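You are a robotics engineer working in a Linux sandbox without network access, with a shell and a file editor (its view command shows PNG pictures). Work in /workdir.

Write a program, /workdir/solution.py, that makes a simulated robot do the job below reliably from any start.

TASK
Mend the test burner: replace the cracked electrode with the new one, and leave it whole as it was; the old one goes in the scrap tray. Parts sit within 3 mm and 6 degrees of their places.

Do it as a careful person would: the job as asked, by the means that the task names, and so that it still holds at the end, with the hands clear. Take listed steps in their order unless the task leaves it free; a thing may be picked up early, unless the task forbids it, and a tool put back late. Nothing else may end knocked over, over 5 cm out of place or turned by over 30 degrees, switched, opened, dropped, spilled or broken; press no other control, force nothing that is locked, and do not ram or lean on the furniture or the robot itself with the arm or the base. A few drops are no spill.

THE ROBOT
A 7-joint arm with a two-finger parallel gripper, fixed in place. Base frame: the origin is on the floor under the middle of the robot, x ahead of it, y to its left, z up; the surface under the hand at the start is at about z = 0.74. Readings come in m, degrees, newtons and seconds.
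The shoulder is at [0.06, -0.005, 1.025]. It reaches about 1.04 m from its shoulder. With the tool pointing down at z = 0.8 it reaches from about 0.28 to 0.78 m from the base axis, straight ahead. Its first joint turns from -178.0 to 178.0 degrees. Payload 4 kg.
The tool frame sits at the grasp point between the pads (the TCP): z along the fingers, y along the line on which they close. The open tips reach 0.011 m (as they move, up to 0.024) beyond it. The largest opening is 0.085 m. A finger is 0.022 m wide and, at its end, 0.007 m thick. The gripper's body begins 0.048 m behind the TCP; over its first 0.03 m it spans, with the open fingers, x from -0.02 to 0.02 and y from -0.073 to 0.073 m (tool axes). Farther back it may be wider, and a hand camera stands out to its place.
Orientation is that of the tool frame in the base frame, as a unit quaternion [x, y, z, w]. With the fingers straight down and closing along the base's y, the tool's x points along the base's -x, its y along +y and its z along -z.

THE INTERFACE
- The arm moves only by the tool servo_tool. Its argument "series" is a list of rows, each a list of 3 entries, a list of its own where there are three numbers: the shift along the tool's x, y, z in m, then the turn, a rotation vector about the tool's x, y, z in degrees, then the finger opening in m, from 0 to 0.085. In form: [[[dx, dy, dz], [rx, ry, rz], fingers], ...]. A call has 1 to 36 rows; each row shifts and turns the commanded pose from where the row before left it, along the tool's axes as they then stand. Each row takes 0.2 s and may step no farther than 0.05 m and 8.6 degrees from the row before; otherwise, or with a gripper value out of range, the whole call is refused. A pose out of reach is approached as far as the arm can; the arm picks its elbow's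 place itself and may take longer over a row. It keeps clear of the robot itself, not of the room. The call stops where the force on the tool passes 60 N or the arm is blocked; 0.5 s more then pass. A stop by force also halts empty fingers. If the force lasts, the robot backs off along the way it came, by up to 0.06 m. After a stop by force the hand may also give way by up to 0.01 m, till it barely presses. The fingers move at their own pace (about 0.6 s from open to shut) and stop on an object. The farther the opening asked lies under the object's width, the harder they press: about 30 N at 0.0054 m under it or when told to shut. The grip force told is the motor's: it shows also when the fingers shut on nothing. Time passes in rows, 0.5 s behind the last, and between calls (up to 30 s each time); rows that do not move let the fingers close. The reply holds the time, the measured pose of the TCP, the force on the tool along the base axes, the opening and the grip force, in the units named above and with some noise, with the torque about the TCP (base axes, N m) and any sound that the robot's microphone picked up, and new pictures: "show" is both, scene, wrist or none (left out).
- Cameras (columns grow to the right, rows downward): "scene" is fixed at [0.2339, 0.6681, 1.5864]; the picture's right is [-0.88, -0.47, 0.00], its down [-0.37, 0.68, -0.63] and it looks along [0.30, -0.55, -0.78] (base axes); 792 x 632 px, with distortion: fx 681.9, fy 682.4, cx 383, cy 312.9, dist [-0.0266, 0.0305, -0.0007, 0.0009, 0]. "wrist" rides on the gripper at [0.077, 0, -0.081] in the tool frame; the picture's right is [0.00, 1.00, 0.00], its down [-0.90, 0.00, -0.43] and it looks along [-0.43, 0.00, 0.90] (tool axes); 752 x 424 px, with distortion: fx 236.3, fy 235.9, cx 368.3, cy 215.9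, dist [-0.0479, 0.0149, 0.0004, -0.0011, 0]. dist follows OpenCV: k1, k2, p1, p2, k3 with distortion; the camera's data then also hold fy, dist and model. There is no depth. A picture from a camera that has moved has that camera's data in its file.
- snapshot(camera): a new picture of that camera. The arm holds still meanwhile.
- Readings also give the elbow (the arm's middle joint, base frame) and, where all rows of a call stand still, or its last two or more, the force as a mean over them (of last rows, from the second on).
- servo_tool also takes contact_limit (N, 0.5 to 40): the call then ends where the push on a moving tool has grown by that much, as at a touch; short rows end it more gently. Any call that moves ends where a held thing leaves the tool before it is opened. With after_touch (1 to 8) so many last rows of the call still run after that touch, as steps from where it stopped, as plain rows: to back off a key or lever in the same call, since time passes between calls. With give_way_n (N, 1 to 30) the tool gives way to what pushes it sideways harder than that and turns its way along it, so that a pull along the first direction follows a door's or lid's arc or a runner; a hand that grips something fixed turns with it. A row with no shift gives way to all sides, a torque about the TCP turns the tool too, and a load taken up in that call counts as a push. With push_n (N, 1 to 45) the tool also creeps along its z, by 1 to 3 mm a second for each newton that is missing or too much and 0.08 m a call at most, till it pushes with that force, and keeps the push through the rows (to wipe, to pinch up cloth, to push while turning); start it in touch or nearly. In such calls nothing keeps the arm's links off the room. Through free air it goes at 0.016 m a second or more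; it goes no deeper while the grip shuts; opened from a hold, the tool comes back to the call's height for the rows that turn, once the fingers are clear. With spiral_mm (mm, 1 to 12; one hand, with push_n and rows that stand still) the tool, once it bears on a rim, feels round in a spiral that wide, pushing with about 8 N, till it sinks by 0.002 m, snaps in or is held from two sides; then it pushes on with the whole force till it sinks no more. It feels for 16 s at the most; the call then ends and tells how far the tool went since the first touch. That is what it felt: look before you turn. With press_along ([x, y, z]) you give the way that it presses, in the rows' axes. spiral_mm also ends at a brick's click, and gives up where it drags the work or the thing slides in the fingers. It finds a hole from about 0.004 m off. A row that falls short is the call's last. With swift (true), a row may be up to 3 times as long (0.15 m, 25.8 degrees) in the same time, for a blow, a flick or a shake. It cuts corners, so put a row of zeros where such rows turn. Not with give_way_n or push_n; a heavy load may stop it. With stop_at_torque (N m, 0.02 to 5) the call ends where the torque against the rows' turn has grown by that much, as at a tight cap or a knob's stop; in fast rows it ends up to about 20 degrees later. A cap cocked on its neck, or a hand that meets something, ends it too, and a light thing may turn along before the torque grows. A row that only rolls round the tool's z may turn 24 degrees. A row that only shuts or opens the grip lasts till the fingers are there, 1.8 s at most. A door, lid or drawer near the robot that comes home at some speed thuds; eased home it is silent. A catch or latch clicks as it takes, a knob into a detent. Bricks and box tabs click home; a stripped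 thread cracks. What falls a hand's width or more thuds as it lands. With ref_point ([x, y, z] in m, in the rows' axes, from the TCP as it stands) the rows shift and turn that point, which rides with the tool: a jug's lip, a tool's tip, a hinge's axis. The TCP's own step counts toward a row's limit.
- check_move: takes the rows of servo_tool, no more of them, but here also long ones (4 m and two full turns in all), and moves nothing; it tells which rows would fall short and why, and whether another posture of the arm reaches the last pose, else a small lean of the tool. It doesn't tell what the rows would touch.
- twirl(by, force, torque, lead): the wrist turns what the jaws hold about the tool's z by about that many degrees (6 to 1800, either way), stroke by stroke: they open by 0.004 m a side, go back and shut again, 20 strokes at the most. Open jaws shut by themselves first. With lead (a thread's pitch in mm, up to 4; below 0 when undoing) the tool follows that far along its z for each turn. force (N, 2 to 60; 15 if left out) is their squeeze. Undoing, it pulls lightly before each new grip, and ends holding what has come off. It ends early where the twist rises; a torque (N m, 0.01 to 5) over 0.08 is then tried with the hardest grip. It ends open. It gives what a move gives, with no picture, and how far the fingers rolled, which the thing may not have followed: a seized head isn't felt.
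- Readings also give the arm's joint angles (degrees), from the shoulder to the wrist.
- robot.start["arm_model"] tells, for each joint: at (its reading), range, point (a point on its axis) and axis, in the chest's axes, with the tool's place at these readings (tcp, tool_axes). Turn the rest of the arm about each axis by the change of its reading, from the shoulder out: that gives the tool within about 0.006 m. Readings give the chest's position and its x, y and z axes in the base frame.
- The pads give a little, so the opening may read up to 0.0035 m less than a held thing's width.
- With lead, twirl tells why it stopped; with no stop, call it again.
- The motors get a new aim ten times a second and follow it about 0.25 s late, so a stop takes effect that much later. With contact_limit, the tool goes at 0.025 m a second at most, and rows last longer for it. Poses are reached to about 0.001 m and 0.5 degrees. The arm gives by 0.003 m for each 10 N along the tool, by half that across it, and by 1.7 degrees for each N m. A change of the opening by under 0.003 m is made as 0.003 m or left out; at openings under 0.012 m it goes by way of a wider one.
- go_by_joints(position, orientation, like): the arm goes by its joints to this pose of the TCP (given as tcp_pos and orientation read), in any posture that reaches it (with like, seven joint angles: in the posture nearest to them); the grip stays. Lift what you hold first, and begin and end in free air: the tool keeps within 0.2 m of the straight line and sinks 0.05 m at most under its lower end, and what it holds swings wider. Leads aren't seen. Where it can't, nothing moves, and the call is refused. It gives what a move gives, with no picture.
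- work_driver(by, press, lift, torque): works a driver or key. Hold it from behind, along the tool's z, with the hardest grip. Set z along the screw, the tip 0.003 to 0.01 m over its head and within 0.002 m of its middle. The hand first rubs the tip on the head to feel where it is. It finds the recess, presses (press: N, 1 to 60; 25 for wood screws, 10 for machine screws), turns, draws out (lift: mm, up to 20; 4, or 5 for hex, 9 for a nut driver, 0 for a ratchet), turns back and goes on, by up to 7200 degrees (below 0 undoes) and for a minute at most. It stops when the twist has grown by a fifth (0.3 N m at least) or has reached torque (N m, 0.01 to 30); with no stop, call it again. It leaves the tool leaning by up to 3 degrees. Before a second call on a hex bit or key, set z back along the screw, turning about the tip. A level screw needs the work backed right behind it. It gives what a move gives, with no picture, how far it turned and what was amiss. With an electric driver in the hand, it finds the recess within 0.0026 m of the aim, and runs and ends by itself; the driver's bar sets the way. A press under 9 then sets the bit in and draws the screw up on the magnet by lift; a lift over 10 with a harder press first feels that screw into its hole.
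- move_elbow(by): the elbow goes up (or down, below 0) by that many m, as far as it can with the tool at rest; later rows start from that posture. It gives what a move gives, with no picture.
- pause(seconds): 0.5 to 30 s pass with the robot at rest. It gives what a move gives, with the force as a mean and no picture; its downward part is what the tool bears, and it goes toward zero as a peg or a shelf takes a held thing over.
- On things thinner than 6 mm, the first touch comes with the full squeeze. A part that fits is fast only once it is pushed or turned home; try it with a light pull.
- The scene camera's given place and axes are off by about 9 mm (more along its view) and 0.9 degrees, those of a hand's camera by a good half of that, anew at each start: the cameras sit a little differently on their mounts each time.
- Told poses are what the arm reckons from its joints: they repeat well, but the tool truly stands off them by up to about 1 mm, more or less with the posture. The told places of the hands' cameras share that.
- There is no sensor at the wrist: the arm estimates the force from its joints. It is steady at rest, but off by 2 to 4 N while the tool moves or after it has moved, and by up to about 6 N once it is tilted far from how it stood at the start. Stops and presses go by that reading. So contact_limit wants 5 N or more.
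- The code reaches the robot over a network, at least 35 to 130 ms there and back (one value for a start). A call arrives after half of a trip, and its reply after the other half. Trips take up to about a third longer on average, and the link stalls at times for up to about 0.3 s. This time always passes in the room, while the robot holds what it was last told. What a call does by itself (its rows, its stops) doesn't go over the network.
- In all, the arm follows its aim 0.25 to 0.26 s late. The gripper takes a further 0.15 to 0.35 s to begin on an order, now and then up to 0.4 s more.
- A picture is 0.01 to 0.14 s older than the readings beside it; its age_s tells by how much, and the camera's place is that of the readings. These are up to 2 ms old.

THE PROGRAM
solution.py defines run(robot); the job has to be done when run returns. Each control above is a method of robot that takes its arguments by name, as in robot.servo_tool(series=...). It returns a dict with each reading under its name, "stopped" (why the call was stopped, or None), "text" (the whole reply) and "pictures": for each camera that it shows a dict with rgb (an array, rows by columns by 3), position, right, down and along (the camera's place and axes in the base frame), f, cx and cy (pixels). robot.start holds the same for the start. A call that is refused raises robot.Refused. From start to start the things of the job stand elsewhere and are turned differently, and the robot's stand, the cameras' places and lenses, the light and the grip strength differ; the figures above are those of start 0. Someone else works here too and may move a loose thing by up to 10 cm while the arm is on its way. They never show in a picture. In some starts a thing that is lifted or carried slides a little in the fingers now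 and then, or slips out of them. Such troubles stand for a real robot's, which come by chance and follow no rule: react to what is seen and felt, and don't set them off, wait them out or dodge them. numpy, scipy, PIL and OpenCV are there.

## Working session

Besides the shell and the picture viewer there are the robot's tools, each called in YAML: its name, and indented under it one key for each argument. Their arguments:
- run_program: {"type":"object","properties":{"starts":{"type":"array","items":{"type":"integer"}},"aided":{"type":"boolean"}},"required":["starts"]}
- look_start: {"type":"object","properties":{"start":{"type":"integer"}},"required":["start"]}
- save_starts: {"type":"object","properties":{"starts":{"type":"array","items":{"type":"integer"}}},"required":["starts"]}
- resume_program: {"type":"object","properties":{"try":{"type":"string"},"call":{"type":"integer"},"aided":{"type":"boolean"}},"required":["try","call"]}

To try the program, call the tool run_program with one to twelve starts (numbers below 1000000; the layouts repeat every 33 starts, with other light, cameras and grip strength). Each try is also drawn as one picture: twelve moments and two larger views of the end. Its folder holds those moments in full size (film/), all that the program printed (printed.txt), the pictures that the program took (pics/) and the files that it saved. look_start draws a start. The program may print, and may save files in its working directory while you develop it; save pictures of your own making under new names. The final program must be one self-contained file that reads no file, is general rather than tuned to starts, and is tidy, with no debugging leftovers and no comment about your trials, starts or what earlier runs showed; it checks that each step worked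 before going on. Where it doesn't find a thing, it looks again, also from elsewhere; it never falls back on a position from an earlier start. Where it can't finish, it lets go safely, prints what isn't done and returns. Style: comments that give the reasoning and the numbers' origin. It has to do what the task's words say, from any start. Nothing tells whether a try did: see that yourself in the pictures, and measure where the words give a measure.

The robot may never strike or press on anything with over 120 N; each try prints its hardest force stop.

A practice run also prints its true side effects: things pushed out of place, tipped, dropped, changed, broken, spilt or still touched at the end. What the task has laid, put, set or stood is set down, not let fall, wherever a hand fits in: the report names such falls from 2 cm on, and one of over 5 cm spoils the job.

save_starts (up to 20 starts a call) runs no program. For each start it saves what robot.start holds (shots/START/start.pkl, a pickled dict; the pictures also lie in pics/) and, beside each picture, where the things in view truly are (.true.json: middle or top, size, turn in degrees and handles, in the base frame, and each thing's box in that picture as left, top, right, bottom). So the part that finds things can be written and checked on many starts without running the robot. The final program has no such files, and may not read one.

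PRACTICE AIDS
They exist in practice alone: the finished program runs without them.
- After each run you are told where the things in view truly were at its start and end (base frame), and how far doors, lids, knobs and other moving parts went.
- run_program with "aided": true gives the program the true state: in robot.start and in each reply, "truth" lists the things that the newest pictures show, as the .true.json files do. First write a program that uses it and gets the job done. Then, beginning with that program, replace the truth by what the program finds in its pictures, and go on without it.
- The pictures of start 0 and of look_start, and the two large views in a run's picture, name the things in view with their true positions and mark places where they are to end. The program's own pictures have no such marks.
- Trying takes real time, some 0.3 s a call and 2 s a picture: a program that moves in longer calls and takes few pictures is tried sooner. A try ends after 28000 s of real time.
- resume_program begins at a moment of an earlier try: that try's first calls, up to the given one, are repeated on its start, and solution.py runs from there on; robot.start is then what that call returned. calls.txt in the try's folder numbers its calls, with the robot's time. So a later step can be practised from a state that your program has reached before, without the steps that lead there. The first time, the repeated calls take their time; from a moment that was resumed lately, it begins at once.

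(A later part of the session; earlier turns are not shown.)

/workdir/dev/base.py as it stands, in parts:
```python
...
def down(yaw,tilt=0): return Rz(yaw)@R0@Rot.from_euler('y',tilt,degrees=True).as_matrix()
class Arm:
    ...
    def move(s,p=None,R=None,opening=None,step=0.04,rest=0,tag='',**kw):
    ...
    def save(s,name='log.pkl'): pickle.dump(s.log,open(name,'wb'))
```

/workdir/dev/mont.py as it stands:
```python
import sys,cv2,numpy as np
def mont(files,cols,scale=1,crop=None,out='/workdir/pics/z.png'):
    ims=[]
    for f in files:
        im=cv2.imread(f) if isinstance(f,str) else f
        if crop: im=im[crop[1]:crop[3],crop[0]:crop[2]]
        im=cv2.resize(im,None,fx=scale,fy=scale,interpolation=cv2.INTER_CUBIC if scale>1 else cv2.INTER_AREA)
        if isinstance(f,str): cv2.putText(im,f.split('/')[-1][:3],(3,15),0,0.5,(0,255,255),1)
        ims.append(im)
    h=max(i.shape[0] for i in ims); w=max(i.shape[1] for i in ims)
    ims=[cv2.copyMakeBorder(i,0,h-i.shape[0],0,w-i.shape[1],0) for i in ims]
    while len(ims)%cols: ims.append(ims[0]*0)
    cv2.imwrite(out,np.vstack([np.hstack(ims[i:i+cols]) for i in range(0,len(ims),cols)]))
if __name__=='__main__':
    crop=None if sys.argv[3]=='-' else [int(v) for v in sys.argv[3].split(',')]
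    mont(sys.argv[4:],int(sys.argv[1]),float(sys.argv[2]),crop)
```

View /workdir/pics/z.png

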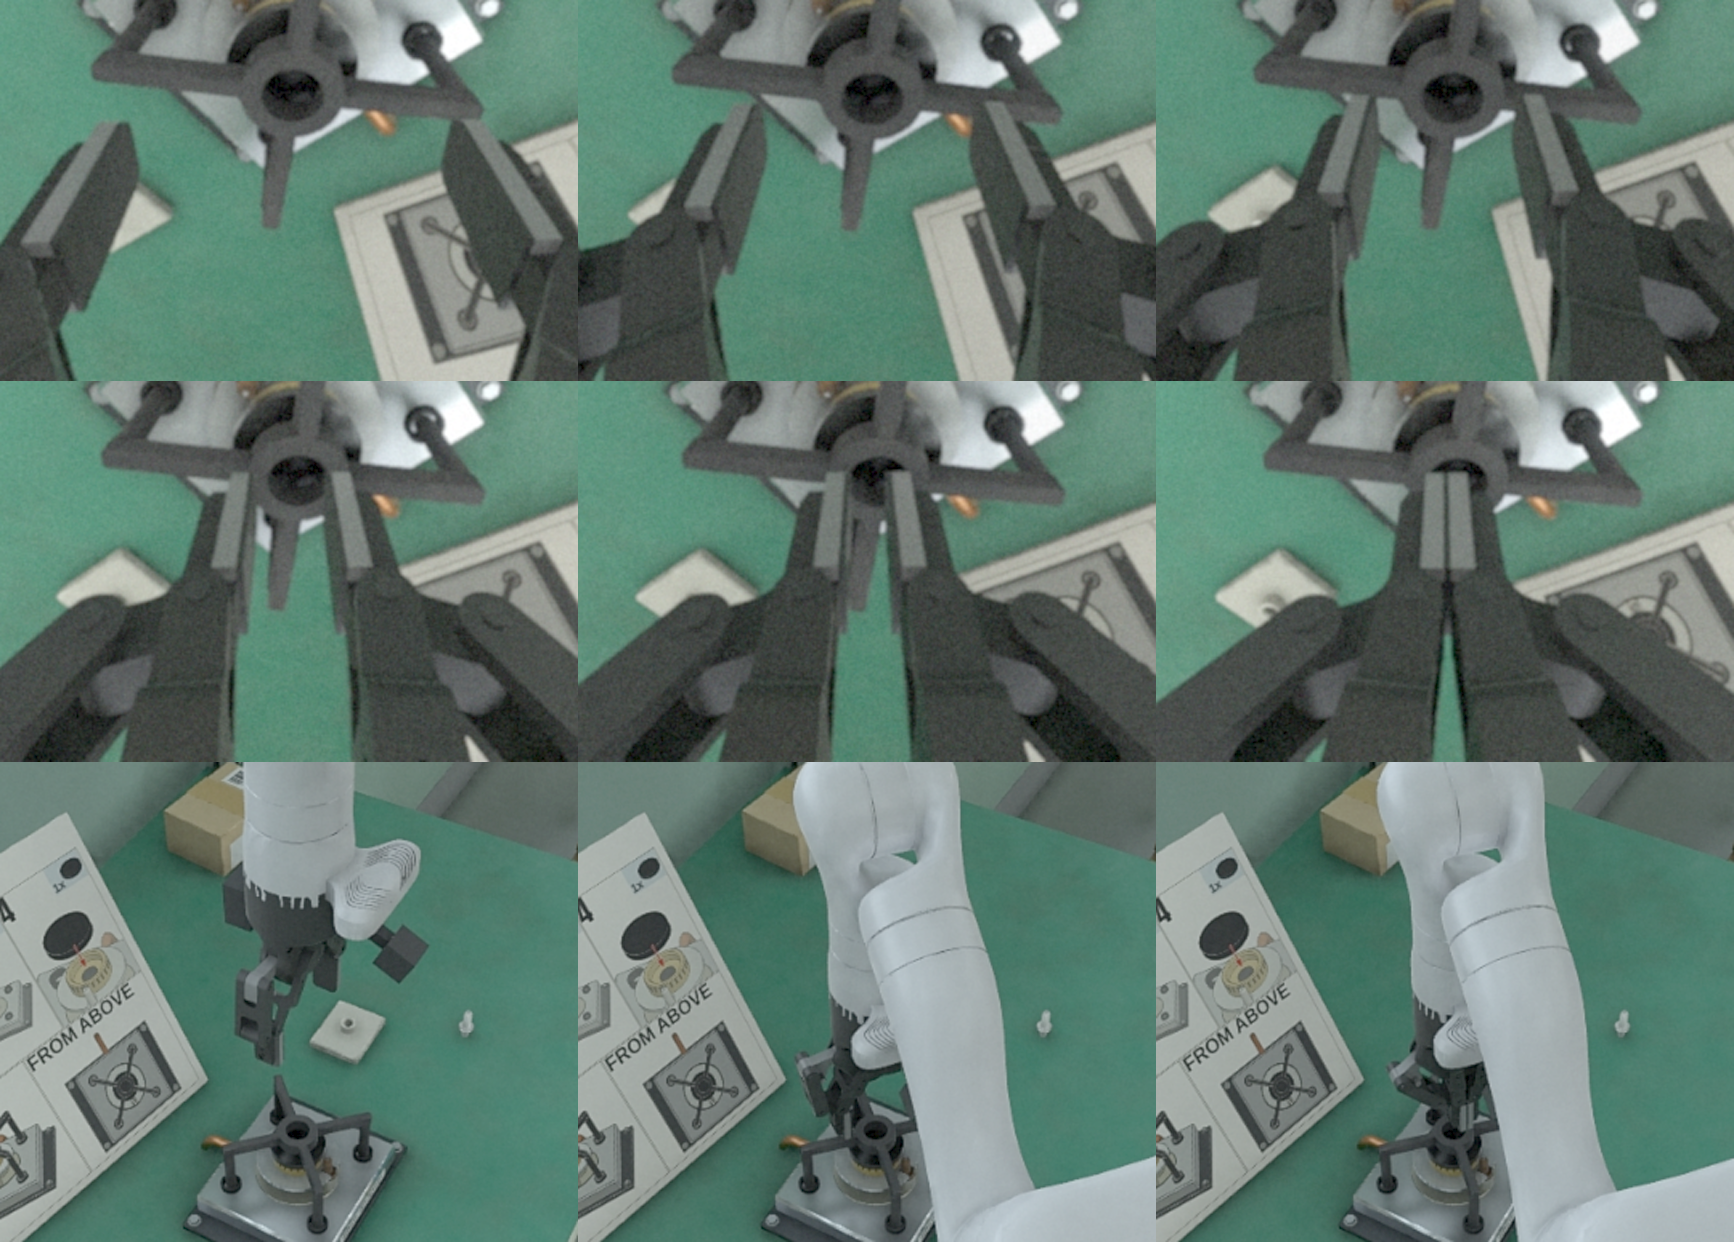

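```bash
cd /workdir; cat > dev/e2.py <<'E'
def tip(g): return 0.011-0.044+np.sqrt(0.0575**2-(g/2-0.0055)**2)
def run(robot):
    a=Arm(robot)
    C=np.array([0.52,0.15,0]); Z=np.array([0,0,1.]); U=np.array([1.,0,0]); V=np.array([0,1.,0])
    def exact(p,R,tag='',**kw):
        a.move(p,R,rest=1,tag=tag+'0'); return a.move(p,R,rest=1,tag=tag,**kw)
    def views(P,z,tag,ys=(90,180,270,180)):
        for y in ys: a.move(P+Z*z,down(y),opening=0.085,rest=1,show='wrist',tag=f'{tag}{y}')
    def carry(P,zg,w,yaw,Q,dz,lift,tag):
        R=down(yaw); z=zg+tip(w)
        a.move(P+Z*(z+0.04),R,opening=min(0.085,w+0.016),tag='pre')
        exact(P+Z*z,R,tag+'_at',show='wrist')
        a.move(opening=0,rest=3,show='wrist',tag=tag+'_shut')
        a.move(P+Z*(z+0.015),R,step=0.003,tag=tag+'_l1')
        r=a.move(P+Z*(z+lift),R,step=0.015,show='both',tag=tag+'_up'); print(r['truth'])
        a.move(Q+Z*(z+lift),R,step=0.03,show='wrist',tag=tag+'_over')
        a.move(Q+Z*(z+dz+0.006),R,step=0.02,tag='dn')
        r=a.move(Q+Z*(z+dz-0.004),R,step=0.001,contact_limit=6,tag='touch'); print(r['text'].split('truth')[0][:200])
        a.move(opening=min(0.085,w+0.016),rest=3,tag='open')
        a.move(Q+Z*0.90,R,tag='away')
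    a.move(C+Z*0.98,down(90),tag='high')
    views(C,0.86,'full',(90,180,270,180))
    S=C+V*0.17-U*0.10
    carry(C,0.819,0.036,90,S,-0.030,0.055,'sup')
    views(S,0.84,'supP',(90,135)); a.move(S+Z*0.9,down(180))
    views(C,0.85,'cap',(180,270,180,90,20)); a.move(C+Z*0.9,down(180))
    P=C-U*0.13
    carry(C,0.803,0.051,180,P,-0.060,0.03,'cap')
    views(P,0.78,'capP',(180,)); a.move(P+Z*0.9,down(180))
    views(C,0.84,'crown',(180,270,180,90,20)); a.move(C+Z*0.9,down(180))
    K=C-U*0.11-V*0.13
    carry(C,0.796,0.045,180,K,-0.032,0.05,'crown')
    views(K,0.80,'crownP',(180,90)); a.move(K+Z*0.9,down(180))
    views(C,0.84,'el',(180,270,180,90,20)); a.move(C+Z*0.9,down(90))
    E=C-U*0.031
    R=down(90); z=0.795+tip(0.009)
    a.move(E+Z*(z+0.04),R,opening=0.025,tag='pre')
    exact(E+Z*z,R,'el_at',show='wrist')
    a.move(opening=0,rest=3,show='wrist',tag='el_shut')
    for i in range(1,6): a.move(E+Z*(z+0.003*i),R,step=0.001,tag='el_l')
    r=a.move(E+Z*(z+0.05),R,step=0.015,show='both',tag='el_up'); print(r['truth'])
    a.move(E+Z*(z+0.05),down(180),show='both',tag='el_up2')
    a.save()
E
cat dev/base.py dev/e2.py > solution.py
```

```text
(no output)
```

run_program:
  starts: [0]
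  aided: true

```text
start 0: the program ran to its end; ended at 154 s after 75 calls; force stops 0; side effects: burner cracked is still touched; picture: runs/005_start0/film.png
truly, at the start (base frame, m): new electrode middle [0.46, -0.109, 0.759], turned 10.0 degrees; flame crown middle [0.52, 0.15, 0.789], turned 180.0 degrees; enamel cap middle [0.52, 0.15, 0.807], turned -90.0 degrees; pan support middle [0.52, 0.15, 0.801], turned -90.0 degrees; cracked electrode middle [0.489, 0.15, 0.792], turned -90.0 degrees; scrap tray top [0.57, 0.45, 0.746], turned -90.0 degrees; electrode board middle [0.57, -0.05, 0.749], turned -90.0 degrees
truly, at the end (base frame, m): new electrode middle [0.46, -0.109, 0.759], turned 10.0 degrees; flame crown middle [0.41, 0.019, 0.757], turned -180.0 degrees; enamel cap middle [0.391, 0.149, 0.747], turned -90.0 degrees; pan support middle [0.42, 0.321, 0.771], turned -90.0 degrees; cracked electrode middle [0.49, 0.15, 0.843], turned 0.0 degrees; scrap tray top [0.57, 0.45, 0.746], turned -90.0 degrees; electrode board middle [0.57, -0.05, 0.749], turned -90.0 degrees; leaflet middle [0.798, 0.268, 0.873], turned -101.0 degrees; scrap tray middle [0.57, 0.45, 0.757], turned -90.0 degrees
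] gap 0.0252 0.0 j [35.3, 37.4, 24.3, 103.4, -21.1, 44.0, -90.2] None
el_at t 141.2 err mm [-0.3  0.7 -0.3] rot [ 0.24 -0.24  0.16] F [0.9, -0.8, -1.8] gap 0.0252 0.1 j [35.3, 37.2, 24.2, 103.7, -21.3, 43.3, -90.0] None
el_shut t 143.1 err mm [0.4 0.  0.7] rot [ 0.08  0.08 -0.  ] F [0.4, -0.8, -0.5] gap 0.0081 29.5 j [35.2, 37.1, 24.1, 103.8, -21.4, 43.3, -90.0] None
el_l t 144.3 err mm [ 0.4  0.4 -0.5] rot [-0.24 -0.08 -0.32] F [0.3, 0.6, -2.5] gap 0.0081 30.3 j [35.2, 37.2, 24.2, 103.1, -20.9, 44.3, -89.8] None
el_l t 145.8 err mm [0.  0.2 0. ] rot [0.   0.   0.16] F [-0.6, 2.4, -2.5] gap 0.0081 29.2 j [35.5, 36.7, 24.6, 103.2, -20.8, 44.6, -90.4] None
el_l t 147.0 err mm [ 0.  -0.1 -0.4] rot [-0.   -0.32  0.08] F [0.7, 4.4, -4.1] gap 0.0081 29.9 j [35.3, 36.3, 24.5, 103.2, -20.8, 44.8, -90.2] None
el_l t 148.4 err mm [-0.2 -1.5  0.8] rot [ 0.24  0.41 -0.32] F [-0.1, 0.9, -2.9] gap 0.0081 30.2 j [36.0, 36.0, 25.1, 103.1, -20.0, 45.3, -90.7] None
el_l t 149.6 err mm [ 0.1  0.4 -0.3] rot [-0.   -0.16  0.16] F [0.8, -0.7, -3.1] gap 0.0081 29.2 j [35.8, 35.9, 25.0, 102.7, -20.3, 45.9, -90.9] None
el_up t 150.9 err mm [ 0.2  0.2 -0.2] rot [-0.   -0.16  0.32] F [2.2, -1.6, -2.3] gap 0.0081 29.5 j [37.0, 32.6, 26.6, 100.6, -18.2, 51.1, -92.7] None
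[{'name': 'new electrode', 'centre': [0.46, -0.109, 0.759], 'size': [0.015, 0.015, 0.039], 'yaw': 10.0, 'tilt': 0, 'foot_top_z': [0.74, 0.779]}, {'name': 'flame crown', 'centre': [0.41, 0.019, 0.757], 'size': [0.075, 0.076, 0.034], 'yaw': -180.0, 'tilt': 0, 'foot_top_z': [0.74, 0.774]}, {'name': 'enamel cap', 'centre': [0.391, 0.149, 0.747], 'size': [0.051, 0.051, 0.014], 'yaw': -90.0, 'tilt': 0, 'foot_top_z': [0.74, 0.754]}, {'name': 'pan support', 'centre': [0.42, 0.321, 0.771], 'size': [0.103, 0.103, 0.061], 'yaw': -90.0, 'tilt': 0, 'foot_top_z': [0.74, 0.801]}, {'name': 'cracked electrode', 'centre': [0.489, 0.15, 0.842], 'size': [0.015, 0.015, 0.039], 'yaw': -90.0, 'tilt': 0, 'foot_top_z': [0.823, 0.862]}, {'name': 'scrap tray', 'top': [0.57, 0.45, 0.746], 'size': [0.132, 0.092], 'yaw': -90.0}, {'name': 'leaflet', 'centre': [0.798, 0.268, 0.873], 'size': [0.42, 0.193, 0.265], 'yaw': -101.0, 'tilt': 0, 'foot_top_z': [0.74, 1.005]}, {'name': 'scrap tray', 'centre': [0.57, 0.45, 0.757], 'size': [0.16, 0.12, 0.035], 'yaw': -90.0, 'tilt': 0, 'foot_top_z': [0.74, 0.775]}]
el_up2 t 153.9 err mm [ 0.9 -0.1  0.3] rot [-0.23 -0.11 -0.11] F [-0.6, 0.9, -0.9] gap 0.0081 30.0 j [20.7, 31.2, 2.3, 99.6, -1.4, 49.4, -17.7] None
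```

```bash
cd /workdir; grep -E "^(sup_|cap_|crown_|touch|open|full)" runs/005_start0/printed.txt | sed 's/ j \[[^]]*\]//' | cut -c1-170; python3 - <<'E'
import sys,pickle; sys.path.insert(0,'dev')
from mont import *
L=pickle.load(open('runs/005_start0/log.pkl','rb'))
print([(i,l['tag']) for i,l in enumerate(L)])
D={l['tag']:l['pictures']['wrist']['rgb'][...,::-1] for l in L}
g=lambda i: np.uint8(255*(i/255.)**0.7)
mont([g(D[k]) for k in ('cap90','cap20','crown90','crown20','el90','el20')],3,2.2,(230,70,510,300))
E
```

```text
full90 t 4.6 err mm [ 0.4 -1.3 -0.1] rot [-0.16  0.   -0.  ] F [0.1, 0.1, 0.7] gap 0.0852 0.1 None
full180 t 7.8 err mm [ 0.1 -0.1 -0.2] rot [-0.23  0.11 -0.11] F [0.9, -0.7, -2.1] gap 0.0852 0.1 None
full270 t 11.1 err mm [-0.1 -0.1 -0.3] rot [-0.08  0.08 -0.  ] F [0.4, 0.7, 0.5] gap 0.0852 0.0 None
full180 t 14.3 err mm [-0.1  0.3  0. ] rot [-0.11  0.    0.23] F [0.2, -1.5, -0.9] gap 0.0852 0.0 None
sup_at0 t 18.4 err mm [-0.2 -0.4 -0.5] rot [-0.16  0.32 -0.16] F [0.2, 0.1, -1.1] gap 0.052 0.1 None
sup_at t 19.4 err mm [0.6 0.3 0.4] rot [-0.16  0.32 -0.16] F [-1.4, 0.6, -1.3] gap 0.0524 0.0 None
sup_shut t 21.3 err mm [-0.7 -0.5 -0.3] rot [ 0.32 -0.16  0.08] F [-0.5, -0.9, 1.1] gap 0.036 29.5 None
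sup_l1 t 22.9 err mm [-0.1  0.1  1. ] rot [-0.   -0.32 -0.16] F [-0.3, -0.7, -5.7] gap 0.036 30.1 None
sup_up t 24.2 err mm [ 0.3  0.  -0.6] rot [-0.08  0.4  -0.08] F [-0.7, -0.1, -5.0] gap 0.036 30.5 None
sup_over t 26.2 err mm [0.5 0.2 0.3] rot [-0.   -0.32  0.16] F [0.8, -0.4, -4.7] gap 0.036 30.0 None
touch t 29.5 err mm [0.2 0.4 9.4] rot [0.   0.16 0.16] F [0.2, -1.3, -3.1] gap 0.036 29.5 stopped in row 6: the force on the tool changed by as much as was asked; the com
open t 31.4 err mm [0.2 0.  0. ] rot [ 0.08 -0.08  0.  ] F [0.1, -1.3, -1.0] gap 0.0524 0.0 None
cap_at0 t 59.1 err mm [ 0.4 -0.4 -0.3] rot [ 0.    0.   -0.11] F [-0.3, -0.2, -1.0] gap 0.0672 0.1 None
cap_at t 60.1 err mm [-0.4  0.6 -0.3] rot [ 0.  0. -0.] F [-0.2, -0.1, -2.1] gap 0.0672 0.1 None
cap_shut t 62.0 err mm [0.1 0.1 0.2] rot [0.11 0.   0.34] F [0.5, -0.7, -2.0] gap 0.0508 29.6 None
cap_l1 t 63.8 err mm [ 0.2 -0.2 -0.2] rot [-0.11 -0.46 -0.23] F [-1.1, -1.5, -2.5] gap 0.0508 29.9 None
cap_up t 64.9 err mm [ 0.3 -0.3  1. ] rot [0.11 0.34 0.34] F [0.2, 0.1, -4.3] gap 0.0508 29.8 None
cap_over t 66.5 err mm [-0.8 -0.4 -0.2] rot [-0.11  0.11 -0.11] F [-0.4, -0.6, -1.9] gap 0.0508 29.9 None
touch t 70.5 err mm [ 0.3 -0.7  4.2] rot [-0.11  0.   -0.  ] F [0.0, 0.4, 0.9] gap 0.0508 29.6 stopped in row 8: the force on the tool changed by as much as was asked; th
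open t 72.3 err mm [0. 0. 0.] rot [0. 0. 0.] F [0.2, 0.7, 0.7] gap 0.0668 0.0 None
crown_at0 t 98.2 err mm [-0.3 -0.2 -0.1] rot [-0.11 -0.23 -0.11] F [1.4, -0.5, -0.6] gap 0.0612 0.1 None
crown_at t 99.2 err mm [ 0.3  0.1 -0.1] rot [ 0.23  0.34 -0.11] F [0.4, 0.9, -0.3] gap 0.0612 0.1 None
crown_shut t 101.1 err mm [0.  0.  0.2] rot [0. 0. 0.] F [0.8, 0.6, -0.6] gap 0.046 29.7 None
crown_l1 t 102.7 err mm [ 0.2 -0.1 -0.2] rot [-0.   -0.11 -0.11] F [1.7, 0.8, -2.5] gap 0.046 30.4 None
crown_up t 103.9 err mm [-0.1 -0.3 -0.4] rot [-0.   -0.11 -0.11] F [0.8, -0.5, -1.9] gap 0.046 29.6 None
crown_over t 105.8 err mm [-1.9  1.   0.8] rot [-0.23  0.23  0.46] F [1.3, 0.8, -2.1] gap 0.046 29.9 None
touch t 109.9 err mm [0.7 0.1 4.4] rot [-0.   -0.23 -0.23] F [-0.4, -1.0, -0.4] gap 0.046 29.3 stopped in row 10: the force on the tool changed by as much as was asked; t
open t 111.7 err mm [ 0.  -0.1  0.1] rot [ 0.23  0.46 -0.  ] F [1.8, -0.5, -0.4] gap 0.0612 0.1 None
[(0, 'full90'), (1, 'full180'), (2, 'full270'), (3, 'full180'), (4, 'sup_at'), (5, 'sup_shut'), (6, 'sup_up'), (7, 'sup_over'), (8, 'supP90'), (9, 'supP135'), (10, 'cap180'), (11, 'cap270'), (12, 'cap180'), (13, 'cap90'), (14, 'cap20'), (15, 'cap_at'), (16, 'cap_shut'), (17, 'cap_up'), (18, 'cap_over'), (19, 'capP180'), (20, 'crown180'), (21, 'crown270'), (22, 'crown180'), (23, 'crown90'), (24, 'crown20'), (25, 'crown_at'), (26, 'crown_shut'), (27, 'crown_up'), (28, 'crown_over'), (29, 'crownP180'), (30, 'crownP90'), (31, 'el180'), (32, 'el270'), (33, 'el180'), (34, 'el90'), (35, 'el20'), (36, 'el_at'), (37, 'el_shut'), (38, 'el_up'), (39, 'el_up2')]
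```

View /workdir/pics/z.png

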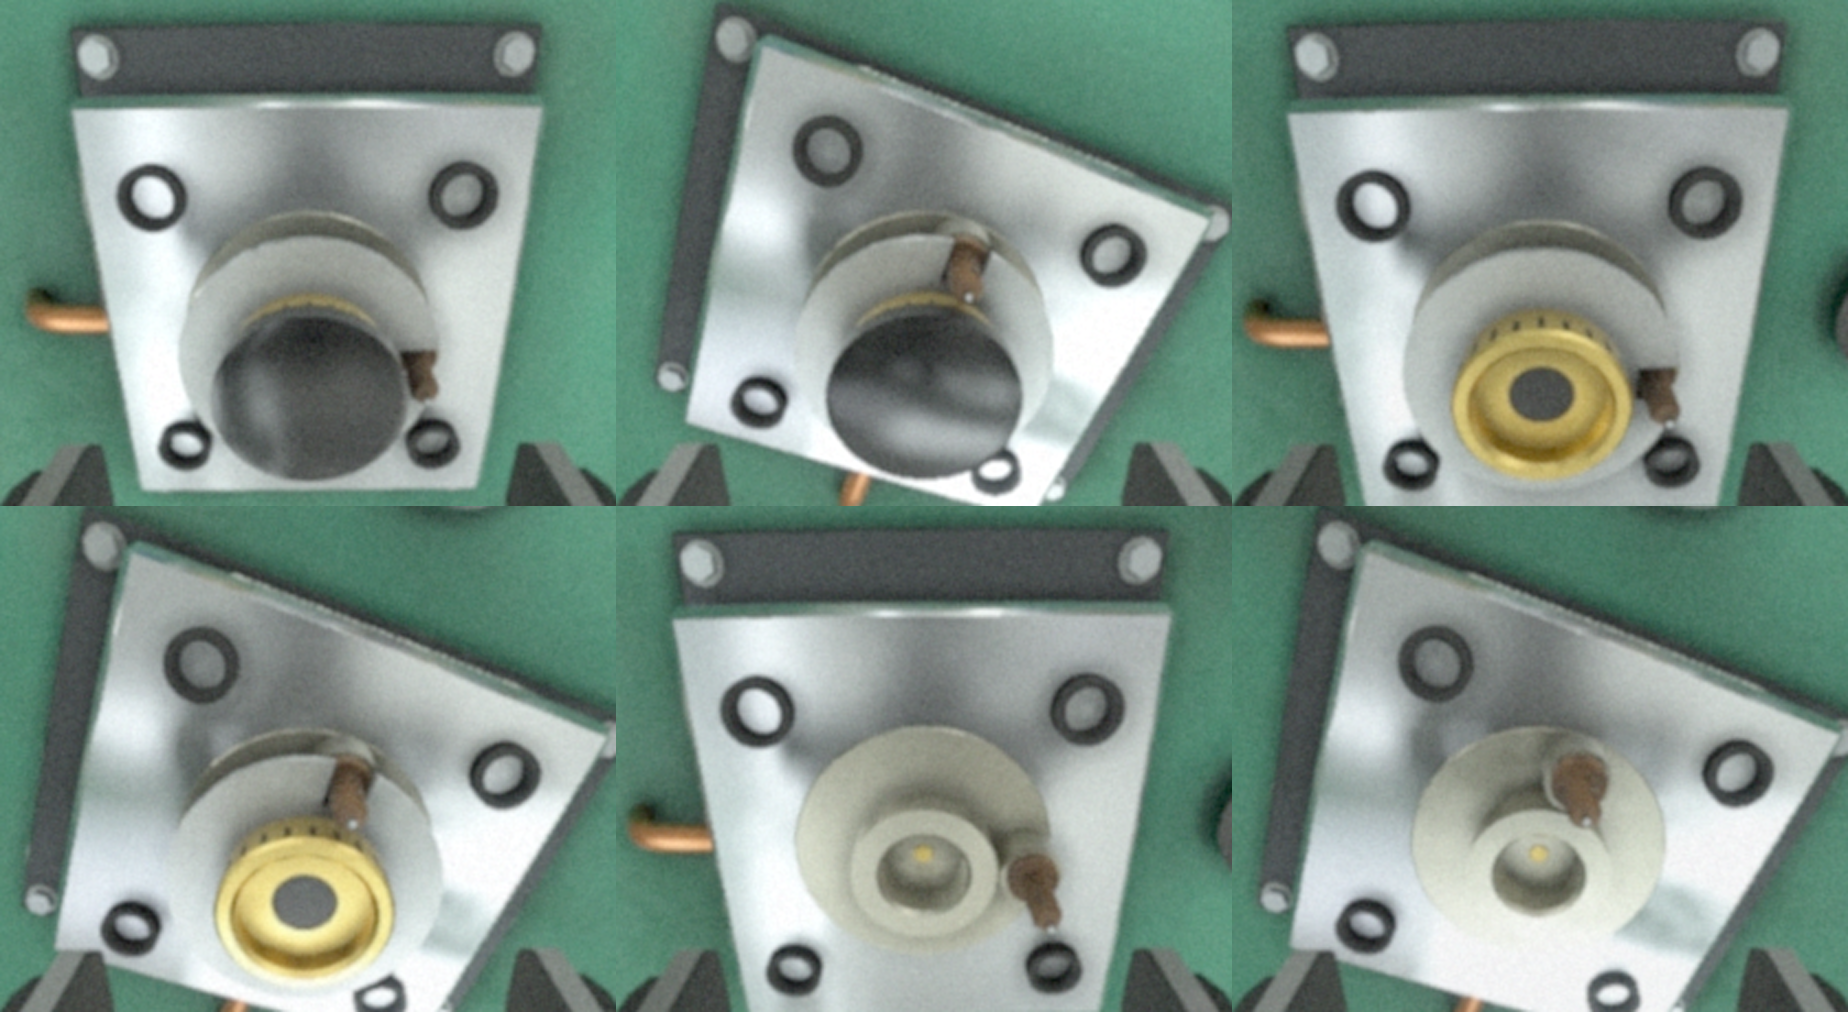

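```bash
cd /workdir; python3 - <<'E'
import sys,pickle; sys.path.insert(0,'dev')
from mont import *
L=pickle.load(open('runs/005_start0/log.pkl','rb'))
D={l['tag']:l['pictures']['wrist']['rgb'][...,::-1] for l in L}
g=lambda i: np.uint8(255*(i/255.)**0.7)
mont([g(D[k]) for k in ('sup_shut','sup_over','cap_up','crown_shut','crown_up','crownP90','el_shut','el_up','el_up2')],3,2.2,(230,130,510,350))
E
```

```text
(no output)
```

View /workdir/pics/z.png

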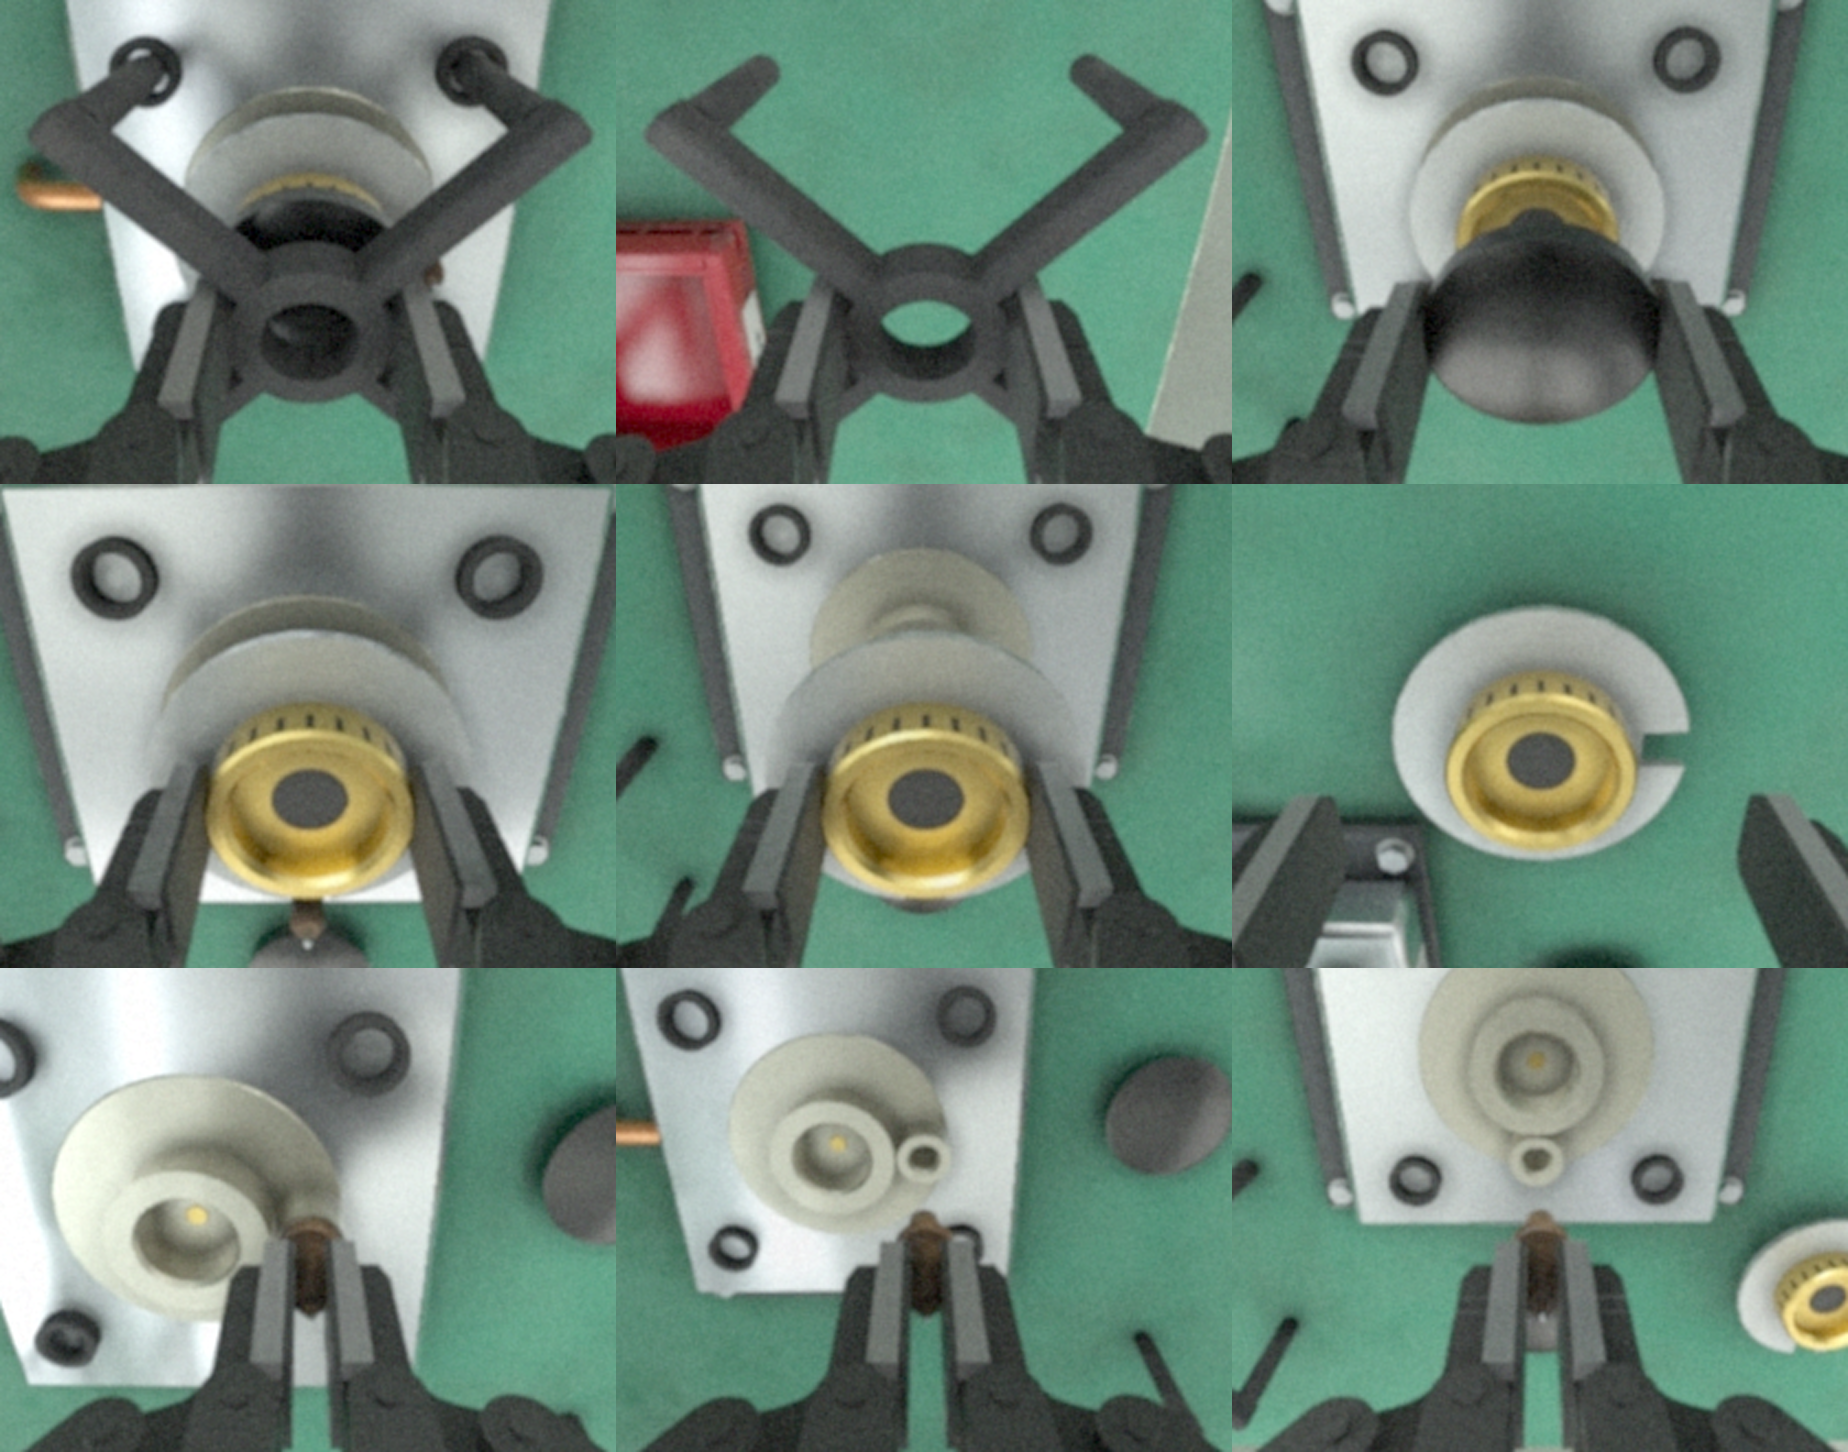

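```bash
cd /workdir; cat > dev/e3.py <<'E'
def run(robot):
    a=Arm(robot)
    C=np.array([0.52,0.15,0]); Z=np.array([0,0,1.])
    a.move(C+Z*0.92,down(90),tag='high')
    p0=a.p.copy(); R=a.R.copy()
    def rep(t,r,c): print(t,r['time'],np.round((R.T@(np.array(r['tcp_pos'])-p0)-c)*1000,1),np.round(np.degrees(Rot.from_matrix(R.T@Rot.from_quat(r['orientation']).as_matrix()).as_rotvec()),2),r['force'],r['stopped'])
    c=np.zeros(3)
    for i in range(4): rep('pause',robot.pause(seconds=0.5),c)
    for i in range(4): rep('zero',robot.servo_tool(series=[[[0,0,0],[0,0,0],0.085]]),c)
    rng=np.random.default_rng(0)
    for i in range(12):
        d=rng.uniform(-0.015,0.015,3); c=c+d
        rep('big',robot.servo_tool(series=[[d.tolist(),[0,0,0],0.085]]),c)
        if i%3==0: rep('   pause',robot.pause(seconds=1),c)
    for i in range(12):
        d=np.array([0.0002,0,0]); c=c+d
        rep('small',robot.servo_tool(series=[[d.tolist(),[0,0,0],0.085]]),c)
    for i in range(10):
        d=np.array([0,0,0.002]); c=c+d
        rep('down',robot.servo_tool(series=[[(d/2).tolist(),[0,0,0],0.085]]*2,contact_limit=10),c)
    print(robot.snapshot(camera='wrist').keys())
E
cat dev/base.py dev/e3.py > solution.py; python3 - <<'E'
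import pickle,numpy as np
from scipy.spatial.transform import Rotation as Rot
for s in range(0,33,4):
    d=pickle.load(open(f'/workdir/shots/{s}/start.pkl','rb')); w=d['pictures']['wrist']; R=Rot.from_quat(d['orientation']).as_matrix()
    print(s,np.round(R.T@(w['position']-d['tcp_pos']),4),np.round(R.T@w['along'],4),w['f'],w['fy'],w['cx'],w['cy'],w['dist'])
E
grep touch runs/005_start0/printed.txt | head -1 | cut -c150-
```

```text
0 [ 0.0769 -0.0004 -0.0815] [-4.310e-01 -2.000e-04  9.024e-01] 236.3 235.9 368.3 215.9 [-0.0479  0.0149  0.0004 -0.0011  0.    ]
4 [ 0.077   0.0005 -0.0818] [-0.4303 -0.0016  0.9027] 236.3 235.9 368.3 215.9 [-0.0479  0.0149  0.0004 -0.0011  0.    ]
8 [ 0.077   0.0002 -0.0813] [-4.315e-01 -5.000e-04  9.021e-01] 236.3 235.9 368.3 215.9 [-0.0479  0.0149  0.0004 -0.0011  0.    ]
12 [ 0.0767 -0.0003 -0.0816] [-0.4306 -0.0014  0.9026] 236.3 235.9 368.3 215.9 [-0.0479  0.0149  0.0004 -0.0011  0.    ]
16 [ 0.0778  0.0004 -0.0813] [-4.303e-01  3.000e-04  9.027e-01] 236.3 235.9 368.3 215.9 [-0.0479  0.0149  0.0004 -0.0011  0.    ]
20 [ 0.0768  0.0005 -0.0819] [-4.300e-01  4.000e-04  9.028e-01] 236.3 235.9 368.3 215.9 [-0.0479  0.0149  0.0004 -0.0011  0.    ]
24 [ 0.0768  0.0002 -0.0815] [-4.289e-01  3.000e-04  9.034e-01] 236.3 235.9 368.3 215.9 [-0.0479  0.0149  0.0004 -0.0011  0.    ]
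28 [ 0.0767 -0.0002 -0.0816] [-4.288e-01  4.000e-04  9.034e-01] 236.3 235.9 368.3 215.9 [-0.0479  0.0149  0.0004 -0.0011  0.    ]
32 [ 0.0767  0.0004 -0.0814] [-4.308e-01  9.000e-04  9.024e-01] 236.3 235.9 368.3 215.9 [-0.0479  0.0149  0.0004 -0.0011  0.    ]
ow 6: the force on the tool changed by as much as was asked; the commanded pose now lies on the row's line, as far along as the tool got
```

run_program:
  starts: [0]

```text
start 0: the program ran to its end; ended at 49 s after 48 calls; force stops 0; side effects: none; picture: runs/006_start0/film.png
truly, at the start (base frame, m): new electrode middle [0.46, -0.109, 0.759], turned 10.0 degrees; flame crown middle [0.52, 0.15, 0.789], turned 180.0 degrees; enamel cap middle [0.52, 0.15, 0.807], turned -90.0 degrees; pan support middle [0.52, 0.15, 0.801], turned -90.0 degrees; cracked electrode middle [0.489, 0.15, 0.792], turned -90.0 degrees; scrap tray top [0.57, 0.45, 0.746], turned -90.0 degrees; electrode board middle [0.57, -0.05, 0.749], turned -90.0 degrees
truly, at the end (base frame, m): new electrode middle [0.46, -0.109, 0.759], turned 10.0 degrees; flame crown middle [0.52, 0.15, 0.789], turned 180.0 degrees; enamel cap middle [0.52, 0.15, 0.807], turned -90.0 degrees; pan support middle [0.52, 0.15, 0.801], turned -90.0 degrees; cracked electrode middle [0.489, 0.15, 0.792], turned -90.0 degrees; scrap tray top [0.57, 0.45, 0.746], turned -90.0 degrees; electrode board middle [0.57, -0.05, 0.749], turned -90.0 degrees; leaflet middle [0.798, 0.268, 0.873], turned -101.0 degrees; scrap tray middle [0.57, 0.45, 0.757], turned -90.0 degrees
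.9] [0. 0. 0.] [0.8, -0.5, -1.3] None
zero 12.4 [-1.4 -0.3  1. ] [0. 0. 0.] [0.8, -0.6, -1.3] None
big 13.2 [-0.7 -0.3  0.4] [0. 0. 0.] [-0.7, 0.6, -1.6] None
   pause 14.9 [-1.  -0.2  0.6] [0. 0. 0.] [-0.6, 0.7, -1.2] None
big 15.7 [-0.7 -0.4  0.7] [0. 0. 0.] [1.3, -0.6, -1.8] None
big 16.5 [-1.3  0.1  0.5] [0. 0. 0.] [1.9, 0.4, -1.9] None
big 17.4 [-1.  -0.1  0.7] [0. 0. 0.] [0.5, -1.0, -2.0] None
   pause 19.0 [-1.  -0.1  0.7] [0. 0. 0.] [0.6, -1.0, -2.1] None
big 19.8 [-1.2 -0.5  1.4] [-0.08  0.08 -0.  ] [0.7, -1.2, -0.9] None
big 20.6 [-0.5 -0.1  0.7] [0. 0. 0.] [0.9, -0.5, -1.1] None
big 21.4 [-1.5 -0.5  0.2] [0. 0. 0.] [-0.4, -1.8, -1.0] None
   pause 23.1 [-1.5 -0.3  0.6] [0. 0. 0.] [-0.4, -2.0, -1.0] None
big 23.9 [-1.5 -0.2  0.4] [0. 0. 0.] [0.3, -0.3, -0.8] None
big 24.7 [-1.2  0.   1.3] [-0.08  0.08 -0.  ] [-0.8, -0.8, 0.1] None
big 25.5 [-1.4  0.1  0.5] [0. 0. 0.] [1.0, -0.3, -0.2] None
   pause 27.1 [-1.5 -0.1  0.5] [0. 0. 0.] [1.0, -0.1, -0.3] None
big 28.1 [-1.1  0.   1.1] [0. 0. 0.] [0.0, 0.3, -2.0] None
big 29.0 [-0.9 -0.1  0.3] [0. 0. 0.] [-0.8, 0.7, -2.2] None
small 29.8 [-1.4  0.1  0.7] [0. 0. 0.] [-1.0, 0.7, -2.2] None
small 30.6 [-1.6  0.1  0.7] [0. 0. 0.] [-1.0, 0.7, -2.2] None
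small 31.4 [-1.8  0.1  0.6] [0. 0. 0.] [-0.9, 0.6, -2.1] None
small 32.3 [-0.9 -0.3  0.8] [0. 0. 0.] [1.0, 1.6, -1.4] None
small 33.1 [-1.2 -0.3  0.9] [0. 0. 0.] [1.1, 1.4, -1.4] None
small 33.9 [-1.4 -0.3  0.8] [0. 0. 0.] [1.1, 1.4, -1.5] None
small 34.8 [-1.1  0.5  0.7] [0. 0. 0.] [1.7, 1.6, -1.5] None
small 35.6 [-1.3  0.5  0.8] [0. 0. 0.] [1.5, 1.6, -1.5] None
small 36.4 [-0.7  0.2  0.8] [0. 0. 0.] [0.3, 0.7, -2.2] None
small 37.2 [-0.9  0.2  0.9] [0. 0. 0.] [0.2, 0.9, -2.0] None
small 38.1 [-1.1  0.2  0.8] [0. 0. 0.] [0.4, 0.8, -2.2] None
small 38.9 [-1.3  0.2  0.8] [0. 0. 0.] [0.3, 0.9, -2.3] None
down 39.9 [-1.4  0.1  1.1] [0. 0. 0.] [0.5, 1.1, -1.0] None
down 41.0 [-1.2 -0.   1.1] [0. 0. 0.] [1.0, 2.1, -1.0] None
down 42.0 [-1.4  0.1  1. ] [0. 0. 0.] [1.6, 0.8, -0.3] None
down 43.0 [-1.1 -0.1  1.3] [0. 0. 0.] [0.4, -0.9, 0.5] None
down 44.0 [-1.2 -0.2  1.3] [0. 0. 0.] [-1.4, -1.0, 0.2] None
down 45.0 [-1.1  0.3  0.5] [0. 0. 0.] [-0.2, -0.4, 0.4] None
down 46.1 [-1.4  0.2  0.7] [-0.08  0.08 -0.  ] [-0.7, -1.3, 0.4] None
down 47.1 [-1.4 -0.3  1.1] [0. 0. 0.] [-0.9, -0.6, -0.1] None
down 48.1 [-1.5 -0.2  0.6] [0. 0. 0.] [-0.4, -1.5, -1.2] None
down 49.1 [-1.   0.4  1.3] [0. 0. 0.] [0.9, 0.2, -0.3] None
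dict_keys(['stopped', 'text', 'taken', 'pictures'])
```

```bash
cd /workdir; cat $(ls -d runs/*/ | tail -1)printed.txt | cut -c1-200
```

```text
high t 3.8 err mm [-0.2 -1.1  0.5] rot [-0.08  0.24 -0.  ] F [0.0, -0.7, -1.7] gap 0.0852 0.1 j [26.7, 30.5, 13.5, 90.2, -7.5, 60.4, -101.2] None
pause 4.9 [-0.2 -0.   0.2] [0. 0. 0.] [0.0, -0.6, -1.6] None
pause 6.0 [-0.2 -0.   0.1] [0. 0. 0.] [-0.1, -0.6, -1.7] None
pause 7.2 [-0.2 -0.   0.1] [0. 0. 0.] [0.0, -0.7, -1.6] None
pause 8.3 [-0.2 -0.   0.1] [0. 0. 0.] [0.0, -0.8, -1.7] None
zero 9.9 [-1.6 -0.2  1.1] [0. 0. 0.] [0.8, -0.4, -1.4] None
zero 10.8 [-1.5 -0.3  0.9] [0. 0. 0.] [0.9, -0.6, -1.3] None
zero 11.6 [-1.5 -0.3  0.9] [0. 0. 0.] [0.8, -0.5, -1.3] None
zero 12.4 [-1.4 -0.3  1. ] [0. 0. 0.] [0.8, -0.6, -1.3] None
big 13.2 [-0.7 -0.3  0.4] [0. 0. 0.] [-0.7, 0.6, -1.6] None
   pause 14.9 [-1.  -0.2  0.6] [0. 0. 0.] [-0.6, 0.7, -1.2] None
big 15.7 [-0.7 -0.4  0.7] [0. 0. 0.] [1.3, -0.6, -1.8] None
big 16.5 [-1.3  0.1  0.5] [0. 0. 0.] [1.9, 0.4, -1.9] None
big 17.4 [-1.  -0.1  0.7] [0. 0. 0.] [0.5, -1.0, -2.0] None
   pause 19.0 [-1.  -0.1  0.7] [0. 0. 0.] [0.6, -1.0, -2.1] None
big 19.8 [-1.2 -0.5  1.4] [-0.08  0.08 -0.  ] [0.7, -1.2, -0.9] None
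big 20.6 [-0.5 -0.1  0.7] [0. 0. 0.] [0.9, -0.5, -1.1] None
big 21.4 [-1.5 -0.5  0.2] [0. 0. 0.] [-0.4, -1.8, -1.0] None
   pause 23.1 [-1.5 -0.3  0.6] [0. 0. 0.] [-0.4, -2.0, -1.0] None
big 23.9 [-1.5 -0.2  0.4] [0. 0. 0.] [0.3, -0.3, -0.8] None
big 24.7 [-1.2  0.   1.3] [-0.08  0.08 -0.  ] [-0.8, -0.8, 0.1] None
big 25.5 [-1.4  0.1  0.5] [0. 0. 0.] [1.0, -0.3, -0.2] None
   pause 27.1 [-1.5 -0.1  0.5] [0. 0. 0.] [1.0, -0.1, -0.3] None
big 28.1 [-1.1  0.   1.1] [0. 0. 0.] [0.0, 0.3, -2.0] None
big 29.0 [-0.9 -0.1  0.3] [0. 0. 0.] [-0.8, 0.7, -2.2] None
small 29.8 [-1.4  0.1  0.7] [0. 0. 0.] [-1.0, 0.7, -2.2] None
small 30.6 [-1.6  0.1  0.7] [0. 0. 0.] [-1.0, 0.7, -2.2] None
small 31.4 [-1.8  0.1  0.6] [0. 0. 0.] [-0.9, 0.6, -2.1] None
small 32.3 [-0.9 -0.3  0.8] [0. 0. 0.] [1.0, 1.6, -1.4] None
small 33.1 [-1.2 -0.3  0.9] [0. 0. 0.] [1.1, 1.4, -1.4] None
small 33.9 [-1.4 -0.3  0.8] [0. 0. 0.] [1.1, 1.4, -1.5] None
small 34.8 [-1.1  0.5  0.7] [0. 0. 0.] [1.7, 1.6, -1.5] None
small 35.6 [-1.3  0.5  0.8] [0. 0. 0.] [1.5, 1.6, -1.5] None
small 36.4 [-0.7  0.2  0.8] [0. 0. 0.] [0.3, 0.7, -2.2] None
small 37.2 [-0.9  0.2  0.9] [0. 0. 0.] [0.2, 0.9, -2.0] None
small 38.1 [-1.1  0.2  0.8] [0. 0. 0.] [0.4, 0.8, -2.2] None
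small 38.9 [-1.3  0.2  0.8] [0. 0. 0.] [0.3, 0.9, -2.3] None
down 39.9 [-1.4  0.1  1.1] [0. 0. 0.] [0.5, 1.1, -1.0] None
down 41.0 [-1.2 -0.   1.1] [0. 0. 0.] [1.0, 2.1, -1.0] None
down 42.0 [-1.4  0.1  1. ] [0. 0. 0.] [1.6, 0.8, -0.3] None
down 43.0 [-1.1 -0.1  1.3] [0. 0. 0.] [0.4, -0.9, 0.5] None
down 44.0 [-1.2 -0.2  1.3] [0. 0. 0.] [-1.4, -1.0, 0.2] None
down 45.0 [-1.1  0.3  0.5] [0. 0. 0.] [-0.2, -0.4, 0.4] None
down 46.1 [-1.4  0.2  0.7] [-0.08  0.08 -0.  ] [-0.7, -1.3, 0.4] None
down 47.1 [-1.4 -0.3  1.1] [0. 0. 0.] [-0.9, -0.6, -0.1] None
down 48.1 [-1.5 -0.2  0.6] [0. 0. 0.] [-0.4, -1.5, -1.2] None
down 49.1 [-1.   0.4  1.3] [0. 0. 0.] [0.9, 0.2, -0.3] None
dict_keys(['stopped', 'text', 'taken', 'pictures'])
```

```bash
cd /workdir; python3 - <<'E'
import pickle,numpy as np
from scipy.spatial.transform import Rotation as Rot
L=pickle.load(open('runs/005_start0/log.pkl','rb'))
A=[];B=[]
for l in L:
    w=l['pictures']['wrist']; Rc=np.c_[w['right'],w['down'],w['along']]; R=Rot.from_quat(l['orientation']).as_matrix()
    A.append(Rc.T@(np.array(l['tcp_pos'])-w['position'])); B.append(Rot.from_matrix(R.T@Rc))
A=np.array(A); print(A.mean(0)*1000,A.std(0)*1000)
m=Rot.concatenate(B).mean(); print(m.as_matrix().round(5)); print(np.degrees([(m.inv()*b).as_rotvec() for b in B]).std(0))
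print(-m.as_matrix()@A.mean(0))
print([round(l['pictures']['wrist']['age_s'],2) for l in L])
E
```

```text
[ -0.17561625  34.401289   106.6889295 ] [0.2461208  0.2733402  0.16994172]
[[ 6.9000e-04 -9.0276e-01 -4.3014e-01]
 [ 1.0000e+00  6.1000e-04  3.3000e-04]
 [-3.0000e-05 -4.3014e-01  9.0276e-01]]
[0.0534564  0.05588631 0.04499407]
[ 0.0769472   0.00011977 -0.08151761]
[0.12, 0.12, 0.1, 0.11, 0.09, 0.1, 0.1, 0.12, 0.12, 0.09, 0.12, 0.12, 0.1, 0.1, 0.11, 0.11, 0.09, 0.1, 0.1, 0.09, 0.09, 0.11, 0.11, 0.11, 0.1, 0.12, 0.1, 0.09, 0.1, 0.12, 0.09, 0.11, 0.11, 0.11, 0.11, 0.12, 0.12, 0.11, 0.1, 0.1]
```

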